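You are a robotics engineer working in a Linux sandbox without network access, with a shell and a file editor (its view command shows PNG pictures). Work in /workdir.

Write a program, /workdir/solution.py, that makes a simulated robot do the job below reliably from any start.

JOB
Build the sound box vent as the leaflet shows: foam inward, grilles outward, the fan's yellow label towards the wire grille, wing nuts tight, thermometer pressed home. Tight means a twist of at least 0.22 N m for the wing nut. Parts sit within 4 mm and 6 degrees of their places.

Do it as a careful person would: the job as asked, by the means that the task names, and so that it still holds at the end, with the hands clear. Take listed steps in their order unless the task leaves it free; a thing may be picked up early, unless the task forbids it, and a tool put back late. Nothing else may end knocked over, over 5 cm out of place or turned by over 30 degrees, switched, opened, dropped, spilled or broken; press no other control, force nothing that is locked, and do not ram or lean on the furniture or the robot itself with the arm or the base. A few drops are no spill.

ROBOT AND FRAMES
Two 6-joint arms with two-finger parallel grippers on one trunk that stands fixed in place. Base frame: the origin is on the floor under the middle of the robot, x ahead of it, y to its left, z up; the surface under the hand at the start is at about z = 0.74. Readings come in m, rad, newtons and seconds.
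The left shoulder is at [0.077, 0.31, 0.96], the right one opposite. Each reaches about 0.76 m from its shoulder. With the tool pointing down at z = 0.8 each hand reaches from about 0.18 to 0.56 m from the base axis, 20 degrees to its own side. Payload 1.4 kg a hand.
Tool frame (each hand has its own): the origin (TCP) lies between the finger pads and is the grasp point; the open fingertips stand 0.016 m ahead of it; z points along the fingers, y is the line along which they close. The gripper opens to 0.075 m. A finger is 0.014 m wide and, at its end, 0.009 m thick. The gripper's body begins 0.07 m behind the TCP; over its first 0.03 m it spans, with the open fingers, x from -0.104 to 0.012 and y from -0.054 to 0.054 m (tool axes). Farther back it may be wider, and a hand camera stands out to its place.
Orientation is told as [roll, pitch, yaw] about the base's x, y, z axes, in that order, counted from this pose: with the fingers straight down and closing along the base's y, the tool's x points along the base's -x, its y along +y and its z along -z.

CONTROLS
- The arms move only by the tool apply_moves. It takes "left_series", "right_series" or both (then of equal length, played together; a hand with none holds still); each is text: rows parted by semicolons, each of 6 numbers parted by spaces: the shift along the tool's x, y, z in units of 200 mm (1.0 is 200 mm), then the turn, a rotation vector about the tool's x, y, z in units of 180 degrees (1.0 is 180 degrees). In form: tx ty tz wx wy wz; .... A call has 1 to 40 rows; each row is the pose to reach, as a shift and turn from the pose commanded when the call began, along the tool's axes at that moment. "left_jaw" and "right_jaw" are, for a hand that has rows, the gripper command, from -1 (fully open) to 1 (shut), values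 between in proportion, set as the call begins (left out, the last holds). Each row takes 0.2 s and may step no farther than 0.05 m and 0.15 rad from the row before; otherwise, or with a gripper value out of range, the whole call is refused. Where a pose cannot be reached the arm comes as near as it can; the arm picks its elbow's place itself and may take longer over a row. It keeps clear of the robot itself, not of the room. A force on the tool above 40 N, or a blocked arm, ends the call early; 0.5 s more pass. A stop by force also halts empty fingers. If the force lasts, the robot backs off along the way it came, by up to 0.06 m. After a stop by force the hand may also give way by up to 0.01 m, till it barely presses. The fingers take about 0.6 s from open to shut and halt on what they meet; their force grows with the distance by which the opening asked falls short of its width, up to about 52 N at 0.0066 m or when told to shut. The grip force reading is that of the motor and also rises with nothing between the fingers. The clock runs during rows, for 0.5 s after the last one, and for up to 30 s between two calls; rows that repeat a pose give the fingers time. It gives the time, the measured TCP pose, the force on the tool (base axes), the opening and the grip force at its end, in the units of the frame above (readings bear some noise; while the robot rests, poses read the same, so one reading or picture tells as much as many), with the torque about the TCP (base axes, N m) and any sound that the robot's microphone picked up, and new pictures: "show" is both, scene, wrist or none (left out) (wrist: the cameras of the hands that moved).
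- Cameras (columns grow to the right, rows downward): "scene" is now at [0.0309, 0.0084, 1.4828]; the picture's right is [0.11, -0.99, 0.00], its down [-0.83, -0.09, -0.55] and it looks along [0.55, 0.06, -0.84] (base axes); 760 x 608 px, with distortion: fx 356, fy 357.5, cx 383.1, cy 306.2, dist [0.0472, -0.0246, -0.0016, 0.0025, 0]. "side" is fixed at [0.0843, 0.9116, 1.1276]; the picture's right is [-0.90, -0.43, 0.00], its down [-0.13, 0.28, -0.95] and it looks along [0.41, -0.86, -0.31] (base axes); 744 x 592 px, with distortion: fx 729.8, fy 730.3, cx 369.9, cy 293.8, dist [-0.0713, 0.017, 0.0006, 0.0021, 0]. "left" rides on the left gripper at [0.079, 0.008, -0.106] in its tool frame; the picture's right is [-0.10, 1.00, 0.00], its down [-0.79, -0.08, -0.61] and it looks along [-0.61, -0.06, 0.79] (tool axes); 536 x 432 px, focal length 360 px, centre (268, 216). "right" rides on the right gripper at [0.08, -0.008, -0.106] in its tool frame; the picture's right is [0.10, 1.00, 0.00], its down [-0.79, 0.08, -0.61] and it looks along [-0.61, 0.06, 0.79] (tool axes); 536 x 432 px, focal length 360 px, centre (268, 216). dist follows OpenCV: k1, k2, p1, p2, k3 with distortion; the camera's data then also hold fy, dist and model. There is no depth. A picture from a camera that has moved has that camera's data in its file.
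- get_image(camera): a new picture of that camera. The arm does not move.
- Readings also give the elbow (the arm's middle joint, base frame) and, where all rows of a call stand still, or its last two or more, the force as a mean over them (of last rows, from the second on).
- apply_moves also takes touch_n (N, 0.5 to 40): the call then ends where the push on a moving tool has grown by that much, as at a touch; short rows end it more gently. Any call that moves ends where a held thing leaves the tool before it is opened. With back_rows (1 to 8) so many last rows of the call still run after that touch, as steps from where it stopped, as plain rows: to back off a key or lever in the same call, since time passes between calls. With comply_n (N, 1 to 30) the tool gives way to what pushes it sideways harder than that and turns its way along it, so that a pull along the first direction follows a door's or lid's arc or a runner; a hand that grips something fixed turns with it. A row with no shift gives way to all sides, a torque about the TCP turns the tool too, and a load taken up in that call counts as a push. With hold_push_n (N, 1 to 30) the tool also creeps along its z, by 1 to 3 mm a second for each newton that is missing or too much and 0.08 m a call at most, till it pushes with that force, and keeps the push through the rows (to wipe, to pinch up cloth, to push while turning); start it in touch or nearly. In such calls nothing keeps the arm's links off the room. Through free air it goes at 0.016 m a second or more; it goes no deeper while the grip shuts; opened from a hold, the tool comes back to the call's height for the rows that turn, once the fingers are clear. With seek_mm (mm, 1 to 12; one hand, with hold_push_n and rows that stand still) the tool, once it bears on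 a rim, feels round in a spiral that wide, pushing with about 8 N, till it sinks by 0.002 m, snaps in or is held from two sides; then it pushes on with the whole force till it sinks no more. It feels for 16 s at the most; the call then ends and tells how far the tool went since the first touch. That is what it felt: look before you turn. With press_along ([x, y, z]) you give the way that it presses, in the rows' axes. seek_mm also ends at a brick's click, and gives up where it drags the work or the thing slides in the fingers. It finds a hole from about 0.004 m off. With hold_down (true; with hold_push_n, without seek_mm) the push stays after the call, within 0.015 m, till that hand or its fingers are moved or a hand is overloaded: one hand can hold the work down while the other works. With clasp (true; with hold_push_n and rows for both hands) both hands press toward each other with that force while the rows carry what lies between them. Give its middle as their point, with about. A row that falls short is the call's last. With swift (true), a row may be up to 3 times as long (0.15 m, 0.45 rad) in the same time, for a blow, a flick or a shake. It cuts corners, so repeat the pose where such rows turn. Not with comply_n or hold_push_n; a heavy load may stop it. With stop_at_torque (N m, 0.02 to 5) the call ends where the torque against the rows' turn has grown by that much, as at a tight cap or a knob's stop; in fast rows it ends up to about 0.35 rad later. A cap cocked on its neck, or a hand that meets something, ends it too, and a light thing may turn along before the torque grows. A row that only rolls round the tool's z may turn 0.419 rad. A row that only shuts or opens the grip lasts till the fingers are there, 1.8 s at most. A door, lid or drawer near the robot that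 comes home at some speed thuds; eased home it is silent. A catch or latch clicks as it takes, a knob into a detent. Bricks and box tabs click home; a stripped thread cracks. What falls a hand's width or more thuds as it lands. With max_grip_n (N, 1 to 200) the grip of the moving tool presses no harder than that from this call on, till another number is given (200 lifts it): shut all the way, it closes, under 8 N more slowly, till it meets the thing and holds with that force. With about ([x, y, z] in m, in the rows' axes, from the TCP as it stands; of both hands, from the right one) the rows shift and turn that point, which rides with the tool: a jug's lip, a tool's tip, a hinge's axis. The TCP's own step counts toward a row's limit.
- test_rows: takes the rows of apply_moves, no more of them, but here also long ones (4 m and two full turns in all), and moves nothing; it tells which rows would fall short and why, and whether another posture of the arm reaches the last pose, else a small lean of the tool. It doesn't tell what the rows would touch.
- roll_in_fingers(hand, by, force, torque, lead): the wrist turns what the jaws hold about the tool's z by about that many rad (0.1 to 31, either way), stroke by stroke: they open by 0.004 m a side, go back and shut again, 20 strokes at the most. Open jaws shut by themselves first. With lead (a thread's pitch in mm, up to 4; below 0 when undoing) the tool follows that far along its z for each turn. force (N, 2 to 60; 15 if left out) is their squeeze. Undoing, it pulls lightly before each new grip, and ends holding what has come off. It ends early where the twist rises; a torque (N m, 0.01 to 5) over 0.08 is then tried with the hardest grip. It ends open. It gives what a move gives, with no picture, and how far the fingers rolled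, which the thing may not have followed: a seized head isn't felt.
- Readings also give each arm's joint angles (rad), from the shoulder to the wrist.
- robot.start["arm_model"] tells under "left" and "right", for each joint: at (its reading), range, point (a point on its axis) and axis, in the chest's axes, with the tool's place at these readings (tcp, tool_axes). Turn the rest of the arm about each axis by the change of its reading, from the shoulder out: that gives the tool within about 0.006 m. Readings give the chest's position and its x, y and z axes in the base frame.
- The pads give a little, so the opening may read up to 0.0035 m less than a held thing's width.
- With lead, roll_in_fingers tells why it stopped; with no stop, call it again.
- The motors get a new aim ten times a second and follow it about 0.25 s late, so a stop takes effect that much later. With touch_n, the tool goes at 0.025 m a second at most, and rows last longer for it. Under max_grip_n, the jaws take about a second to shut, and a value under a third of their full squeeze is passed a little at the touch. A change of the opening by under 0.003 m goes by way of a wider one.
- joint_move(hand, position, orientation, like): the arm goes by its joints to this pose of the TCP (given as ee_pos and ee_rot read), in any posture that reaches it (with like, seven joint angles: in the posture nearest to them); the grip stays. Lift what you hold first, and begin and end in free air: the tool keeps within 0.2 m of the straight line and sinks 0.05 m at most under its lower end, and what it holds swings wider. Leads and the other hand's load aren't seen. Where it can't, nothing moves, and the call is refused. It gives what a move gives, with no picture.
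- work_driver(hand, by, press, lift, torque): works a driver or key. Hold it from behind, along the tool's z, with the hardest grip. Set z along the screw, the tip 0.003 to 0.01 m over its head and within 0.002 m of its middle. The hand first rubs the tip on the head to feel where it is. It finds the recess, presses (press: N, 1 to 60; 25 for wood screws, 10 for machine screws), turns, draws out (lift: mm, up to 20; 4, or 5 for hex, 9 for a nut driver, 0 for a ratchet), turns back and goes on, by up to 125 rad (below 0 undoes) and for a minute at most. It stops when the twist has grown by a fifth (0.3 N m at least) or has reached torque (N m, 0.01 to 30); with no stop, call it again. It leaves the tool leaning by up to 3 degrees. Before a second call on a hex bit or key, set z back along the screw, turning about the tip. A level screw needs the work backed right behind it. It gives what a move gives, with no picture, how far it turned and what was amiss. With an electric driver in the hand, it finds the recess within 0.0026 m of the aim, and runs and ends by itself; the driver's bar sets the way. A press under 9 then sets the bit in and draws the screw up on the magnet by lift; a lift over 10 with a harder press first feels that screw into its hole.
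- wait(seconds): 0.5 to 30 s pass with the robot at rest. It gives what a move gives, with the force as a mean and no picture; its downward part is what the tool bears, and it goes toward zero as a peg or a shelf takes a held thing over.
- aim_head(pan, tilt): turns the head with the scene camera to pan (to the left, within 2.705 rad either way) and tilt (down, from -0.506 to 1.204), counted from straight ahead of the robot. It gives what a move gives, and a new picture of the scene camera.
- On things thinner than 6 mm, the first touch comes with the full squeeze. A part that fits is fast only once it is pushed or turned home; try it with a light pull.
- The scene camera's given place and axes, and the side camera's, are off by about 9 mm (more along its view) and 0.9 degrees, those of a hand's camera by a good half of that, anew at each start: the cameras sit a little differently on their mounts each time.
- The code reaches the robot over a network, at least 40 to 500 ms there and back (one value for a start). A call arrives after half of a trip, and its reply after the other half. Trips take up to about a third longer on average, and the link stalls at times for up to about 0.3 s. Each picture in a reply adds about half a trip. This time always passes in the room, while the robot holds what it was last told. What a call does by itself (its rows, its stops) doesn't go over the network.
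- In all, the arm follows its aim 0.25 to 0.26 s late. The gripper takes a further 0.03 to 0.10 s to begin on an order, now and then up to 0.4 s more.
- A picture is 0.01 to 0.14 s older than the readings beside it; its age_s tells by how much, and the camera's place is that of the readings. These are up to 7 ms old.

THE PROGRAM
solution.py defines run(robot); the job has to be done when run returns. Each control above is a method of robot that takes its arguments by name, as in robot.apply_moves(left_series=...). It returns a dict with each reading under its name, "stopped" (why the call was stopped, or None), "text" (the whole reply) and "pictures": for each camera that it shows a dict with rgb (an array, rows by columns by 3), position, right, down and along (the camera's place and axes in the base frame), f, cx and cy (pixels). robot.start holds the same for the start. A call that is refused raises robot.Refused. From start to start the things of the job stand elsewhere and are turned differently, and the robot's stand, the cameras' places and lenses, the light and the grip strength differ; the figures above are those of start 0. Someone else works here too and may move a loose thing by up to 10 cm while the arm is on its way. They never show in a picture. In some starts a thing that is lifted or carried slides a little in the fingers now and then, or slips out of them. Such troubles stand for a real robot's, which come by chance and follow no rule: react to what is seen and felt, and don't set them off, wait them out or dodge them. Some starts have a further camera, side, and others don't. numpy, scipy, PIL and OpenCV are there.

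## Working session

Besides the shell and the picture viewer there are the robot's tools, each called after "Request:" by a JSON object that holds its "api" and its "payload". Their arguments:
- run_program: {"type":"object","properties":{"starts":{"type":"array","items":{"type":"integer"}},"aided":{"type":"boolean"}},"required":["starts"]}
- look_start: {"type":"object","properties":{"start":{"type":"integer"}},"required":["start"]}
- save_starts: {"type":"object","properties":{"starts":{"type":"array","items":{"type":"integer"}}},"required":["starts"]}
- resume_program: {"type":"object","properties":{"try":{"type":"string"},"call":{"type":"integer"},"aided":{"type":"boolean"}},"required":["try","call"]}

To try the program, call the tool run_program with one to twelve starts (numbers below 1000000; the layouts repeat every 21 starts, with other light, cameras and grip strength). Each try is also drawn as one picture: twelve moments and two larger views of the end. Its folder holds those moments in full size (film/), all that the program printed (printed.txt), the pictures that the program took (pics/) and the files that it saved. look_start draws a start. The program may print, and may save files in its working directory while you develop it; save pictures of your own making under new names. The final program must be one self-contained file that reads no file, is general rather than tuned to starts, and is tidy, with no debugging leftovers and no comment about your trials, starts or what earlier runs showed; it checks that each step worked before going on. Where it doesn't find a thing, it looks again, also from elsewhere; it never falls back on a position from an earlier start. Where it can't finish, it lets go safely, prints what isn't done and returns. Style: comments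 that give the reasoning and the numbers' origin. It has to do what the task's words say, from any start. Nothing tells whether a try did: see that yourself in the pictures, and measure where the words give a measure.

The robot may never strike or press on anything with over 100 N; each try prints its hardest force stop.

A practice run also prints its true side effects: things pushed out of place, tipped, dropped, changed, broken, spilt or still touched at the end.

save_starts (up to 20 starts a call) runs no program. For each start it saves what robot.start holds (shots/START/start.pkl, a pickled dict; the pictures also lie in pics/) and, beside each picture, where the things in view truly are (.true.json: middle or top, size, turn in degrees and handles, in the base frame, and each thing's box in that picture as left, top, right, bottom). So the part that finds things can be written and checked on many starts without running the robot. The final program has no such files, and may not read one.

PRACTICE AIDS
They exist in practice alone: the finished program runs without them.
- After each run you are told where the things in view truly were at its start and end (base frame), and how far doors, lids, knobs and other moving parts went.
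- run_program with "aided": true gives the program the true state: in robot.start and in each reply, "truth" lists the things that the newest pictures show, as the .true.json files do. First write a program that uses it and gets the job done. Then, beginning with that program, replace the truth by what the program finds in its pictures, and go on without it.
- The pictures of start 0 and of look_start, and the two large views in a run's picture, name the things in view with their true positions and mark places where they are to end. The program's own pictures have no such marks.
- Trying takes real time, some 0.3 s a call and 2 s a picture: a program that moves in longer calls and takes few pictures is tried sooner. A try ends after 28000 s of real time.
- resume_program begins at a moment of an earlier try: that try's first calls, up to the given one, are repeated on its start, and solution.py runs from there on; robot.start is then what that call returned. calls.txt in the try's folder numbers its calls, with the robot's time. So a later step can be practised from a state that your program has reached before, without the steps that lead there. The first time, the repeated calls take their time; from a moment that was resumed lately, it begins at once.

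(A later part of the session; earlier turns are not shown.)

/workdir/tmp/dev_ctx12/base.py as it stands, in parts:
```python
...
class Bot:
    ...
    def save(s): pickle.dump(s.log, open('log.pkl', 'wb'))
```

View /workdir/runs/034_start248/film.png

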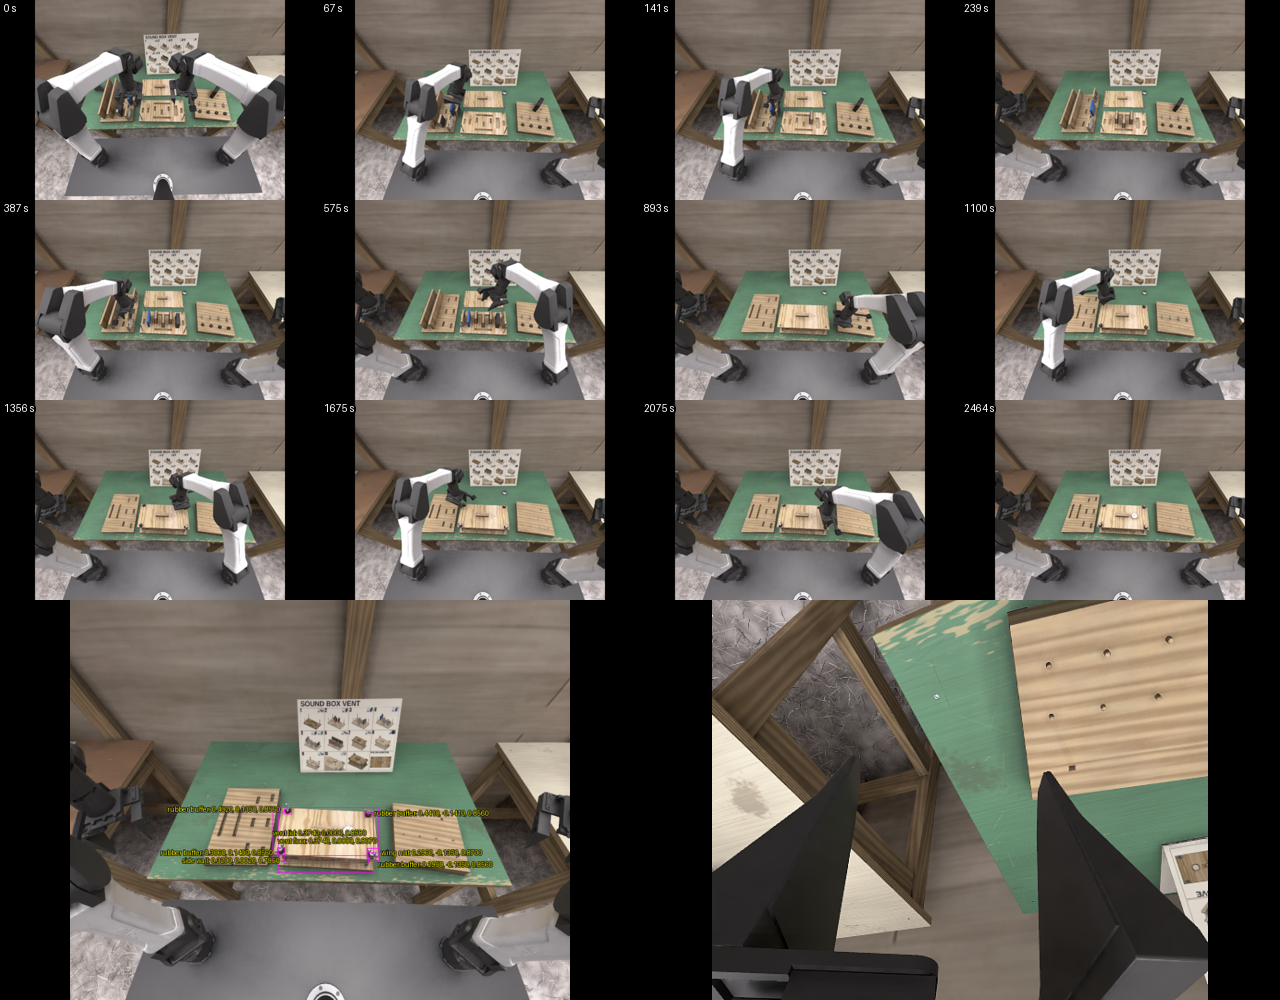

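```bash
cd /workdir; ls runs/034_start248/film; ls runs/034_start248/pics | tail -8; tail -n 30 runs/034_start248/printed.txt | cut -c1-250; sed -n 619,800p runs/034_start248/out.txt | cut -c1-150
```

```text
00_0s.png
01_67s.png
02_141s.png
03_239s.png
04_387s.png
05_575s.png
06_893s.png
07_1100s.png
08_1356s.png
09_1675s.png
10_2075s.png
11_2464s.png
961_right.json
961_right.png
968_left.json
968_left.png
990_left.json
990_left.png
993_left.json
993_left.png
== step 21 (<function Winder.tighten at 0x7f0310a3d9e0> 3) call 696 cpu 269.02 t 1728.70
  plan nut ((left [-2.0 0.0 18.6] [0.0 0.0 -1.0] floor448,125,-113)) 3.20 2 0
   glance left 0.50 0.67 [-1.0 0.0 -0.8] [-0.1 -0.0 0.0]
      @698
   confirm nut 1 0.68 1374.40 0.97 [1.2 -0.9 -0.1] [0.2 0.0 0.1]
   width 0.0132 0.014 grip off [-0.6 0.6 -1.1] [-0.3 -0.1 0.1]
   twist 10 158.85 158.65 1742.60 [-0.7 1.1 2.2] 0 [2.7 -1.9 1.1] [12.0 16.0 9.0] 13.20
   twist 10 180.00 179.41 1746.00 [-0.9 0.9 2.2] 0 [1.8 -2.6 1.1] [-8.0 -15.0 6.0] 13.20
   twist 11 0 2.33 1749.40 [3.6 -0.7 -0.2] 0 [2.6 -1.3 0.0] [-3.0 4.0 2.0] 55.90
   twist 11 60.00 59.16 1762.70 [-0.6 2.4 -2.1] 0 [-3.6 0.1 -0.4] [21.0 21.0 7.0] 13.70
   twist 11 120.00 119.56 1771.00 [-2.8 3.3 -0.2] 0 [3.6 -2.8 0.8] [8.0 4.0 7.0] 13.60
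   twist 11 180.00 179.69 1781.20 [-0.9 3.3 -0.3] 0 [2.5 -2.9 0.8] [-1.0 4.0 8.0] 13.60
   twist 12 0 2.33 1784.60 [3.8 -0.5 0.4] 0 [3.2 -2.0 0.2] [2.0 1.0 0.0] 56.00
   !! 712 stopped stopped in row 35 (left hand): the torque grew by the amount asked; the commanded pose is now the measured one
   twist 12 60.00 57.84 1797.60 [-2.6 1.3 -1.9] 0 [0.3 -0.1 0.8] [-9.0 -10.0 -1.0] 12.30
   twist 12 59.84 58.20 1798.60 [-1.5 1.4 -0.4] 0 [6.8 -2.8 1.1] [14.0 34.0 18.0] 12.30
   twist 12 61.84 59.40 1799.60 [-0.8 2.0 -2.2] 0 [-2.3 -0.7 -0.5] [17.0 29.0 26.0] 12.30
   twist 12 63.84 61.41 1800.60 [-0.7 2.0 -2.2] 0 [-2.5 0.7 0.0] [15.0 18.0 29.0] 12.30
   twist 12 65.84 63.36 1801.60 [-0.8 2.1 -2.3] 0 [-1.9 0.7 0.6] [5.0 24.0 27.0] 12.30
   twist 12 67.84 65.20 1802.60 [-0.9 2.1 -2.0] 0 [-3.4 0.4 1.1] [12.0 23.0 29.0] 12.30
   twist 12 69.84 66.87 1803.60 [-1.1 2.0 -2.0] 0 [-1.7 -0.3 -0.1] [13.0 24.0 29.0] 12.30
   twist 12 71.84 69.22 1804.60 [-1.0 2.0 -2.1] 0 [-3.1 0.8 -0.5] [-14.0 10.0 36.0] 12.30
   twist 12 73.84 70.88 1805.60 [-1.1 2.0 -1.9] 0 [-1.5 0.4 -1.0] [13.0 23.0 34.0] 12.30
   twist 12 75.84 72.88 1806.60 [-1.0 2.5 -2.3] 0 [-2.5 0.9 0.5] [5.0 23.0 39.0] 12.30
   twist 12 77.84 74.71 1807.60 [-0.9 2.5 -2.2] 0 [-3.8 0.2 -0.4] [3.0 4.0 41.0] 12.30
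   tight 12 77.84 0.41
   glance left 0.56 0.75 [0.3 0.2 1.3] [-0.1 0.6 -0.3]
      @726
   wings 2.02 (0.65 1694.52 1629.36) (2.02 0.12 -0.27) [-0.8 -1.2 0.2] [-0.5 0.5 26.2]
== step 22 (<function Winder.tighten at 0x7f0310a3d9e0> 2) call 726 cpu 273.05 t 1811.60
  plan nut ((left [-2.0 0.0 18.6] [0.0 0.0 -1.0] floor303,131,-133)) 3.03 2 0
   glance left 0.47 0.68 [0.5 1.2 2.3] [-0.0 -0.2 -0.0]
      @730
   confirm nut 1 0.73 1365.21 0.96 [0.6 0.2 -0.0] [0.1 -0.0 -0.0]
   width 0.0135 0.014 grip off [0.1 0.4 0.8] [-0.1 -0.1 -0.1]
   twist 10 159.01 158.74 1830.70 [-0.2 0.9 1.6] 0 [2.9 -2.8 1.9] [20.0 25.0 6.0] 13.50
   twist 10 180.00 179.91 1834.90 [-0.2 0.7 1.6] 0 [1.0 -1.9 1.3] [12.0 14.0 6.0] 13.50
   twist 11 0 2.45 1838.30 [2.0 -2.0 1.4] 0 [2.5 -1.1 -0.4] [-2.0 2.0 -6.0] 55.70
   twist 11 60.00 59.32 1849.90 [0.8 0.1 -0.4] 0 [-1.5 0.2 -0.4] [-7.0 8.0 9.0] 13.30
   twist 11 120.00 119.05 1857.70 [-0.4 1.2 0.9] 0 [1.3 -1.2 1.2] [0.0 -11.0 6.0] 13.30
   twist 11 180.00 179.37 1866.00 [-0.5 1.2 1.2] 0 [2.0 -1.8 1.5] [17.0 16.0 14.0] 13.20
   twist 12 0 2.34 1869.40 [1.4 -2.1 -0.2] 0 [1.9 -0.9 0.0] [1.0 5.0 -2.0] 55.90
   !! 745 stopped stopped in row 6 (left hand): the torque grew by the amount asked; the commanded pose is now the measured one
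   twist 12 60.00 7.58 1873.30 [0.5 -0.2 -1.3] 0 [1.8 -0.1 -0.1] [-3.0 4.0 -13.0] 13.10
   twist 12 9.58 7.89 1874.30 [0.9 0.1 -2.2] 0 [-2.1 1.5 -0.2] [-17.0 -6.0 18.0] 13.10
   twist 12 11.58 9.50 1875.30 [1.4 0.2 -2.1] 0 [-2.2 0.4 0.1] [2.0 5.0 16.0] 13.10
   twist 12 13.58 11.36 1876.30 [1.5 0.2 -2.1] 0 [-2.6 1.4 -0.1] [-8.0 4.0 14.0] 13.10
   twist 12 15.58 13.03 1877.30 [1.5 0.2 -2.1] 0 [-2.9 2.0 -0.1] [-3.0 3.0 14.0] 13.10
   twist 12 17.58 15.16 1878.30 [1.1 0.3 -1.8] 0 [-1.1 1.1 -0.4] [-6.0 -2.0 17.0] 13.10
   twist 12 19.58 17.60 1879.30 [0.7 0.2 -2.4] 0 [-3.3 2.0 -0.8] [-20.0 -15.0 19.0] 13.10
   twist 12 21.58 18.96 1880.30 [1.0 0.6 -1.9] 0 [-1.6 1.2 0.8] [7.0 3.0 23.0] 13.10
   twist 12 23.58 21.12 1881.30 [0.2 0.1 -2.3] 0 [-2.4 2.7 -0.8] [-4.0 9.0 17.0] 13.10
   twist 12 25.58 23.42 1882.30 [1.3 0.3 -2.0] 0 [-3.2 0.9 1.0] [-17.0 -12.0 21.0] 13.10
   twist 12 27.58 25.31 1883.30 [0.4 0.6 -1.9] 0 [-1.8 0.8 -0.2] [11.0 5.0 20.0] 13.10
   twist 12 29.58 27.54 1884.50 [1.3 -0.1 -1.9] 0 [-2.2 0.6 0.2] [-16.0 -11.0 20.0] 13.10
   twist 12 31.58 29.25 1885.50 [-0.2 -0.3 -0.5] 0 [-0.4 0.4 -1.0] [-4.0 -2.0 23.0] 13.10
   twist 12 33.58 31.64 1886.50 [0.2 0.5 -2.1] 0 [-3.2 1.3 -0.4] [-3.0 -6.0 13.0] 13.20
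   twist 12 35.58 33.66 1887.50 [1.1 -0.0 -1.8] 0 [-3.1 1.1 -0.9] [-2.0 -1.0 12.0] 13.10
   twist 12 37.58 35.88 1888.50 [0.2 0.0 -2.2] 0 [-1.8 1.5 0.3] [-2.0 1.0 9.0] 13.20
   twist 12 39.58 37.96 1889.50 [1.2 0.5 -1.9] 0 [-2.8 1.6 0.3] [-8.0 -7.0 7.0] 12.70
   twist 12 41.58 40.27 1890.60 [-0.1 0.2 -2.1] 0 [-2.5 1.4 0.6] [-8.0 -7.0 10.0] 12.90
   twist 12 43.58 41.91 1891.60 [-0.6 -0.2 -0.8] 0 [-0.2 0.8 -1.8] [-5.0 4.0 9.0] 12.80
   twist 12 45.58 43.28 1892.60 [-0.2 0.4 -1.9] 0 [-2.0 1.5 1.5] [1.0 2.0 20.0] 12.80
   twist 12 47.58 45.08 1893.60 [1.1 0.6 -2.0] 0 [-2.5 1.2 -0.3] [-6.0 -19.0 27.0] 12.80
   twist 12 49.58 46.88 1894.60 [0.1 0.2 -2.0] 0 [-2.0 1.5 -0.3] [-12.0 16.0 21.0] 12.80
   twist 12 51.58 48.90 1895.60 [-0.1 0.1 -1.9] 0 [-1.2 0.5 0.0] [3.0 13.0 23.0] 12.80
   twist 12 53.58 50.99 1896.60 [0.8 0.6 -1.9] 0 [-2.7 1.9 0.5] [-13.0 -18.0 23.0] 12.80
   twist 12 55.58 52.91 1897.60 [-0.9 0.1 -0.3] 0 [1.0 -0.6 -0.1] [-1.0 17.0 23.0] 12.80
   twist 12 57.58 54.69 1898.60 [-0.6 0.4 -0.6] 0 [2.6 -2.0 1.8] [6.0 14.0 23.0] 12.80
   twist 12 59.58 56.80 1899.50 [-0.0 0.8 -1.9] 0 [-1.5 1.5 0.0] [11.0 9.0 25.0] 12.80
   twist 12 61.58 58.80 1900.70 [0.9 0.2 -1.5] 0 [-1.5 1.1 0.4] [-22.0 -6.0 28.0] 12.80
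   twist 12 63.58 60.70 1901.70 [-0.5 -0.1 -0.7] 0 [1.0 1.2 -2.4] [-4.0 23.0 22.0] 12.80
   twist 12 65.58 62.70 1902.70 [-0.2 0.1 -1.9] 0 [-2.2 1.4 1.0] [-21.0 18.0 28.0] 12.80
   twist 12 67.58 64.58 1903.60 [0.5 0.4 -1.8] 0 [-0.7 1.1 -0.1] [-5.0 13.0 27.0] 12.80
   twist 12 69.58 66.70 1904.60 [0.8 0.3 -1.8] 0 [-1.9 2.4 -0.3] [-19.0 6.0 25.0] 12.80
   twist 12 71.58 68.70 1905.60 [0.9 0.3 -1.6] 0 [-1.2 1.5 0.5] [-13.0 7.0 29.0] 12.80
   twist 12 73.58 70.82 1906.60 [-0.2 0.4 -1.7] 0 [-1.0 2.0 0.7] [-7.0 20.0 28.0] 12.80
   twist 12 75.58 72.58 1907.60 [0.3 0.9 -1.5] 0 [-1.4 0.2 -1.0] [6.0 -1.0 30.0] 12.80
   twist 12 77.58 74.75 1908.80 [0.6 0.4 -1.5] 0 [-2.4 2.7 0.0] [-9.0 -9.0 30.0] 12.80
   twist 12 79.58 76.53 1910.00 [-0.7 0.2 -0.7] 0 [-0.1 2.2 -2.9] [-24.0 12.0 29.0] 12.80
   twist 12 81.58 78.63 1911.00 [0.7 0.9 -1.7] 0 [-1.9 1.5 -0.2] [-23.0 -8.0 32.0] 12.80
   twist 12 83.58 80.63 1912.00 [0.3 0.1 -0.3] 0 [0.2 0.3 -4.0] [-4.0 -4.0 31.0] 12.80
   twist 12 85.58 82.40 1913.00 [-0.6 0.5 -0.7] 0 [3.2 -1.4 0.7] [1.0 5.0 35.0] 12.80
   twist 12 87.58 84.22 1914.00 [0.8 0.5 -0.5] 0 [3.1 -1.2 0.1] [-17.0 -3.0 35.0] 12.80
   twist 12 89.58 86.21 1915.00 [-0.2 0.7 -2.0] 0 [-0.7 0.7 3.0] [-16.0 7.0 28.0] 12.80
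   twist 12 91.58 88.20 1916.00 [0.6 0.6 -0.5] 0 [2.0 -0.4 0.1] [-20.0 -6.0 37.0] 12.80
   twist 12 93.58 90.19 1917.00 [-0.5 0.8 -0.7] 0 [2.1 -0.9 0.7] [-6.0 10.0 32.0] 12.80
   twist 12 95.58 92.24 1918.00 [0.4 0.4 -0.5] 0 [1.8 -0.9 -0.5] [-29.0 -4.0 33.0] 12.80
   twist 12 97.58 93.95 1919.00 [-0.7 0.5 -0.6] 0 [2.0 -1.7 0.9] [-6.0 -4.0 34.0] 12.80
   twist 12 99.58 96.05 1920.00 [-0.7 1.2 -0.7] 0 [1.9 -0.7 1.1] [-9.0 13.0 39.0] 12.80
   twist 12 101.58 97.82 1921.00 [0.8 1.0 -0.3] 0 [1.6 -1.0 0.2] [-1.0 -16.0 38.0] 12.80
   twist 12 103.58 99.80 1922.10 [-0.8 0.7 -0.5] 0 [2.7 -0.7 0.7] [-17.0 -1.0 37.0] 12.80
   twist 12 105.58 102.18 1923.10 [-0.8 0.8 -0.5] 0 [2.7 -1.7 0.6] [-7.0 14.0 39.0] 12.80
   twist 12 107.58 103.90 1924.10 [0.6 0.7 -0.4] 0 [1.9 0.1 1.3] [-27.0 -3.0 42.0] 12.80
   tight 12 107.58 0.42
   glance left 0.42 0.71 [1.6 0.4 2.1] [0.0 0.5 -0.1]
      @799
   wings 1.74 (0.63 1094.17 1568.48) (1.74 -0.19 -0.58) [0.2 -0.4 0.1] [-0.1 -0.0 28.3]
== step 23 (<function Winder.tighten at 0x7f0310a3d9e0> 1) call 799 cpu 277.20 t 1928.20
  plan nut ((right [2.0 0.0 18.6] [0.0 0.0 -1.0] floor436,-151,107)) 3.45 2 0
   glance right 0.56 0.70 [-0.2 1.2 0.1] [-0.6 -0.1 0.6]
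      @806
   confirm nut 1 0.61 1395.83 0.95 [-0.2 1.0 0.0] [-0.1 -0.0 0.0]
   width 0.0135 0.014 grip off [0.2 0.5 0.8] [-0.1 -0.0 0.1]
   twist 10 158.04 157.26 1955.50 [-1.3 0.4 0.1] 0 [5.3 0.8 2.6] [6.0 17.0 4.0] 13.50
   twist 10 180.00 179.69 1958.90 [-1.3 0.1 -0.1] 0 [5.2 1.4 1.6] [-7.0 21.0 7.0] 13.50
   twist 11 0 2.62 1962.40 [1.2 4.1 -3.8] 0 [2.5 1.2 0.5] [3.0 0.0 -3.0] 56.40
   regrip 19.90
   twist 11 0 0.21 1966.00 [-1.7 0.6 -0.9] 1.50 [0.0 0.6 -1.9] [3.0 2.0 0.0] 56.00
   twist 11 60.00 59.48 1975.40 [-0.5 1.8 0.9] 1.50 [-4.8 -3.5 0.1] [14.0 5.0 3.0] 13.40
   twist 11 120.00 119.34 1984.20 [-0.7 1.4 0.7] 1.50 [3.6 -0.1 0.8] [20.0 3.0 7.0] 13.40
   twist 11 180.00 178.57 1993.70 [-1.4 0.2 -0.1] 1.50 [4.8 1.2 1.2] [-8.0 11.0 20.0] 13.30
   twist 12 0 0.68 1997.50 [-0.8 2.5 -0.2] 1.50 [2.8 0.4 -0.7] [0.0 -1.0 -4.0] 56.50
   !! 823 stopped stopped in row 16 (right hand): the torque grew by the amount asked; the commanded pose is now the measured one
   twist 12 60.00 24.71 2004.40 [-1.5 2.0 -0.4] 1.50 [0.5 0.1 0.8] [-1.0 10.0 -3.0] 12.70
   twist 12 26.71 24.99 2005.40 [-1.3 2.3 0.1] 1.50 [-1.7 -1.6 -4.9] [-14.0 10.0 16.0] 12.70
   twist 12 28.71 26.89 2006.40 [-1.3 2.3 -0.3] 1.50 [-6.4 -3.8 -0.3] [4.0 -26.0 26.0] 12.70
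   twist 12 30.71 28.21 2007.40 [-1.0 2.4 0.4] 1.50 [-2.9 -2.8 -5.0] [-6.0 0.0 26.0] 12.70
   twist 12 32.71 30.28 2008.40 [-0.9 2.4 -0.0] 1.50 [-4.8 -3.5 -0.1] [7.0 -8.0 28.0] 12.70
   twist 12 34.71 31.88 2009.40 [-0.9 2.6 0.3] 1.50 [-2.5 -2.7 -4.0] [-4.0 8.0 24.0] 12.70
   twist 12 36.71 34.29 2010.50 [-0.9 2.4 -0.1] 1.50 [-4.7 -2.9 -0.8] [4.0 -1.0 26.0] 12.70
   twist 12 38.71 35.83 2011.50 [-0.8 2.5 0.4] 1.50 [-2.4 -2.5 -4.5] [-8.0 7.0 25.0] 12.70
   twist 12 40.71 38.01 2012.50 [-0.8 2.3 -0.0] 1.50 [-4.7 -3.7 0.1] [2.0 2.0 33.0] 12.70
   twist 12 42.71 40.03 2013.50 [-0.6 2.5 0.1] 1.50 [-4.0 -3.0 -0.2] [8.0 4.0 31.0] 12.70
   twist 12 44.71 41.91 2014.50 [-1.0 1.9 0.2] 1.50 [-5.2 -3.8 -4.1] [-11.0 15.0 33.0] 12.70
   twist 12 46.71 43.74 2015.50 [-0.5 2.4 0.2] 1.50 [-3.0 -3.2 -2.1] [2.0 12.0 34.0] 12.70
   twist 12 48.71 45.81 2016.40 [-0.4 2.4 -0.2] 1.50 [-4.5 -3.3 -0.6] [3.0 4.0 30.0] 12.70
   twist 12 50.71 47.82 2017.40 [-0.4 2.5 -0.1] 1.50 [-3.8 -3.3 0.8] [11.0 6.0 39.0] 12.70
   twist 12 52.71 49.92 2018.60 [-0.9 1.8 0.0] 1.50 [-3.7 -2.8 -5.0] [-11.0 3.0 37.0] 12.70
   twist 12 54.71 51.30 2019.60 [-0.6 2.6 0.3] 1.50 [-2.4 -2.9 -3.5] [1.0 7.0 37.0] 12.70
   twist 12 56.71 53.36 2020.60 [-0.5 2.7 -0.1] 1.50 [-5.4 -3.8 0.5] [4.0 3.0 40.0] 12.70
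   twist 12 58.71 55.08 2021.60 [-0.5 2.6 0.2] 1.50 [-2.6 -1.4 -2.6] [-8.0 10.0 40.0] 12.70
   twist 12 60.71 57.08 2022.60 [-0.3 2.7 0.4] 1.50 [-3.5 -1.6 -4.4] [-13.0 11.0 45.0] 12.70
   tight 12 60.71 0.45
   glance right 0.61 0.57 [1.0 4.8 1.0] [-0.5 0.8 0.8]
      @845
   wings 1.68 (0.57 1398.55 1594.37) (1.68 0.31 -0.43) [-0.3 -1.1 2.6] [-0.1 0.5 28.1]
== step 24 (<function Winder.tighten at 0x7f0310a3d9e0> 0) call 845 cpu 280.88 t 2026.80
  plan nut ((right [2.0 0.0 18.6] [0.0 0.0 -1.0] floor285,-141,126)) 3.07 2 0
   glance right 0.52 0.72 [3.3 -1.3 -0.7] [-0.1 -0.4 0.4]
      @849
   confirm nut 1 0.73 1423.36 0.98 [-0.2 0.2 0.0] [0.0 -0.1 0.0]
   width 0.0133 0.014 grip off [0.0 -0.8 -1.1] [0.3 -0.0 0.0]
   twist 10 156.89 156.03 2044.70 [-0.2 -0.1 0.3] 0 [0.9 1.3 1.7] [-1.0 -11.0 8.0] 13.30
   twist 10 180.00 179.72 2048.30 [-0.8 -0.6 0.2] 0 [2.8 1.4 0.6] [-14.0 28.0 7.0] 13.30
   twist 11 0 2.57 2051.70 [1.0 1.5 -0.4] 0 [2.2 1.5 -0.3] [1.0 1.0 -2.0] 55.60
   twist 11 60.00 59.28 2063.10 [-0.5 0.1 -0.4] 0 [-2.1 -3.3 0.3] [12.0 -1.0 5.0] 13.40
   twist 11 120.00 119.36 2074.50 [-1.4 -0.2 -0.7] 0 [2.8 0.9 0.7] [-2.0 15.0 8.0] 13.30
   !! 860 stopped stopped in row 15 (right hand): the torque grew by the amount asked; the commanded pose is now the measured one
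   twist 11 180.00 143.33 2079.80 [-1.4 0.1 -1.0] 0 [-1.2 0.1 0.1] [-4.0 5.0 0.0] 13.30
   twist 11 145.33 144.30 2080.80 [-1.3 0.2 -1.0] 0 [4.1 1.0 0.3] [-6.0 11.0 6.0] 13.30
   twist 11 147.33 146.30 2081.80 [-1.3 0.1 -1.0] 0 [3.4 1.6 0.4] [-14.0 9.0 6.0] 13.30
   twist 11 149.33 148.25 2082.80 [-0.9 0.1 -1.0] 0 [3.9 -0.6 -1.1] [2.0 21.0 11.0] 13.30
   twist 11 151.33 149.79 2084.00 [-1.3 0.4 -1.1] 0 [2.6 1.0 -0.6] [-5.0 -10.0 13.0] 13.30
   twist 11 153.33 151.22 2085.00 [-1.1 0.5 -1.0] 0 [3.3 -0.2 0.1] [13.0 -5.0 25.0] 13.30
   twist 11 155.33 153.63 2086.00 [-1.3 -0.1 -1.1] 0 [2.4 0.5 -0.1] [8.0 -8.0 14.0] 13.30
   twist 11 157.33 155.18 2087.00 [-1.4 -0.1 -1.1] 0 [3.7 0.3 0.1] [5.0 9.0 21.0] 13.30
   twist 11 159.33 157.52 2088.00 [-1.1 0.8 -1.0] 0 [3.0 1.7 -0.7] [4.0 -4.0 17.0] 13.30
   twist 11 161.33 159.70 2089.00 [-1.6 -0.0 -1.2] 0 [1.5 -0.1 -0.1] [12.0 -6.0 15.0] 13.30
   twist 11 163.33 161.58 2090.00 [-0.8 0.7 -1.1] 0 [3.9 2.1 -0.4] [1.0 -8.0 19.0] 13.30
   twist 11 165.33 163.72 2091.00 [-1.8 0.0 -1.4] 0 [2.4 1.2 -0.5] [4.0 -7.0 16.0] 13.30
   twist 11 167.33 166.11 2092.00 [-1.0 0.8 -1.1] 0 [2.0 1.7 -2.0] [-10.0 -2.0 5.0] 13.30
   twist 11 169.33 168.00 2093.00 [-0.9 0.8 -1.1] 0 [2.5 0.7 -0.7] [9.0 -18.0 12.0] 13.30
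   twist 11 171.33 169.62 2094.00 [-1.5 -0.2 -1.3] 0 [1.6 1.1 -0.3] [13.0 -19.0 13.0] 13.30
   twist 11 173.33 171.00 2095.10 [-1.5 -0.2 -1.2] 0 [2.7 0.2 -0.9] [1.0 13.0 26.0] 13.40
   twist 11 175.33 172.95 2096.10 [-1.0 0.9 -1.1] 0 [4.0 1.5 -0.8] [-19.0 25.0 37.0] 13.40
   twist 11 177.33 174.73 2097.10 [-0.9 1.0 -1.1] 0 [4.1 1.5 -1.0] [-23.0 20.0 32.0] 13.40
   twist 11 179.33 177.54 2098.10 [-1.0 1.0 -1.1] 0 [3.0 1.0 -1.2] [-1.0 -13.0 13.0] 13.30
   twist 11 180.00 178.80 2099.10 [-0.9 1.1 -1.1] 0 [1.9 1.3 -1.5] [9.0 -23.0 7.0] 13.30
   twist 12 0 1.92 2102.70 [1.2 0.7 0.2] 0 [1.8 0.3 -0.7] [-3.0 6.0 -4.0] 56.30
   twist 12 2.00 0.89 2105.30 [0.4 -0.6 0.1] 0 [-1.3 -2.8 0.0] [26.0 -2.0 3.0] 13.10
   twist 12 4.00 3.13 2106.30 [0.5 -1.6 0.2] 0 [-1.1 -4.4 -0.4] [29.0 -9.0 4.0] 13.10
   twist 12 6.00 5.26 2107.30 [-0.6 -0.1 0.1] 0 [-1.3 -2.6 -0.3] [29.0 -18.0 6.0] 13.10
   twist 12 8.00 6.81 2108.30 [0.2 -0.4 0.3] 0 [-2.7 -3.5 0.7] [25.0 -14.0 6.0] 13.10
   twist 12 10.00 9.17 2109.30 [-0.7 -0.6 0.2] 0 [-1.5 -2.2 0.2] [14.0 -3.0 9.0] 13.10
   twist 12 12.00 10.85 2110.30 [-0.5 0.2 0.2] 0 [-0.6 -2.4 0.8] [9.0 9.0 7.0] 13.10
   twist 12 72.00 70.62 2120.50 [-0.3 -0.2 0.2] 0 [-2.0 -1.7 -0.3] [-7.0 -3.0 6.0] 12.80
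   !! 889 stopped stopped in row 12 (right hand): the torque grew by the amount asked; the commanded pose is now the measured one
   twist 12 132.00 88.13 2125.70 [-0.7 -0.4 -0.1] 0 [0.4 -0.5 -1.3] [-4.0 0.0 0.0] 12.70
   twist 12 90.13 88.41 2126.70 [-0.9 -0.6 -0.2] 0 [2.3 0.8 1.4] [-5.0 1.0 26.0] 12.70
   twist 12 92.13 89.73 2127.70 [-1.0 -0.7 -0.2] 0 [3.0 2.8 1.3] [-14.0 5.0 32.0] 12.70
   twist 12 94.13 91.33 2128.70 [-0.3 0.5 -0.0] 0 [2.1 2.4 0.0] [3.0 -1.0 34.0] 12.70
```

```bash
cd /workdir; ls runs/034_start248/pics | sort -n | tail -8; python - <<'E'
from PIL import Image
import glob
a=Image.open('runs/034_start248/film/11_2464s.png').convert('RGB'); print(a.size)
a=a.crop((250,270,560,450)).resize((930,540),Image.LANCZOS)
fs=sorted(glob.glob('runs/034_start248/pics/10[4-9]*_*.png')); print(fs)
b=Image.open(fs[-1]).convert('RGB')
im=Image.new('RGB',(930+b.width,540)); im.paste(a,(0,0)); im.paste(b,(930,0)); im.save('tmp/a.png')
E
```

```text
1093_left.json
1093_left.png
1107_right.json
1107_right.png
1110_right.json
1110_right.png
1116_right.json
1116_right.png
(640, 400)
['runs/034_start248/pics/1049_left.png', 'runs/034_start248/pics/104_right.png', 'runs/034_start248/pics/1052_right.png', 'runs/034_start248/pics/1062_right.png', 'runs/034_start248/pics/1073_left.png', 'runs/034_start248/pics/1077_right.png', 'runs/034_start248/pics/1079_right.png', 'runs/034_start248/pics/107_right.png', 'runs/034_start248/pics/1081_right.png', 'runs/034_start248/pics/1090_right.png', 'runs/034_start248/pics/1093_left.png']
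```

View /workdir/tmp/a.png

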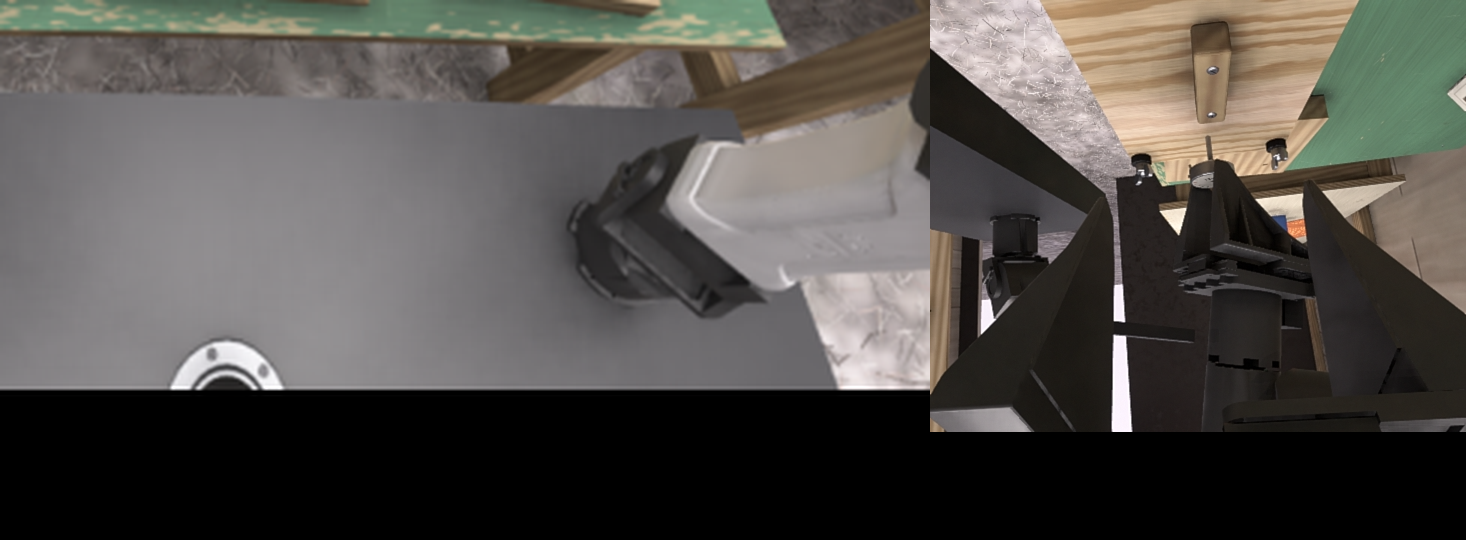

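```bash
cd /workdir; python - <<'E'
from PIL import Image
import glob
a=Image.open('runs/034_start248/film/11_2464s.png').convert('RGB'); print(a.size)
a=a.crop((240,140,420,260)).resize((648,432),Image.LANCZOS)
im=Image.new('RGB',(648+536*2,432)); im.paste(a,(0,0))
for i,n in enumerate(['1110_right','1116_right']): im.paste(Image.open(f'runs/034_start248/pics/{n}.png').convert('RGB'),(648+536*i,0))
im.save('tmp/a.png')
E
grep -nE "^== |TROUBLE|tight |!!|FAIL|not done" runs/034_start246/out.txt | cut -c1-200
```

```text
(640, 400)
1:== step 0  call 0 cpu 1.26 t 0
12:== step 1  call 4 cpu 41.34 t 7.10
21:== step 2  call 13 cpu 47.18 t 67.70
22:== step 3 (baffle 2) call 13 cpu 47.18 t 67.70
45:== step 4 (baffle 1) call 38 cpu 57.72 t 124.00
66:== step 5 (baffle 0) call 61 cpu 67.59 t 173.20
87:== step 6 (fan 0) call 84 cpu 76.48 t 220.50
108:== step 7 (filter 0) call 107 cpu 88.68 t 280.80
129:== step 8 (louvre 0) call 131 cpu 95.05 t 328.80
168:== step 9 (grille 0) call 174 cpu 111.64 t 425.00
184:   !! 195 left hand out of reach, approached as far as the arm can row 7 (row 7: the arm would meet the robot's body; short by 0.012 m and 0.017 rad)
191:== step 10 (0) call 201 cpu 117.31 t 481.20
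230:== step 11 (1) call 242 cpu 134.43 t 594.40
268:   !! 278 stopped stopped in row 8 (left hand): the held thing left the tool; the commanded pose is now the measured one
269:  TROUBLE stopped in row 8 (left hand): the held thing left the tool; the commanded pose is now the measured one 278
342:  TROUBLE the wall cannot be found 336
357:FAILED 11 ^^^^^^^^^
373:== end call 348 t 1025.70
```

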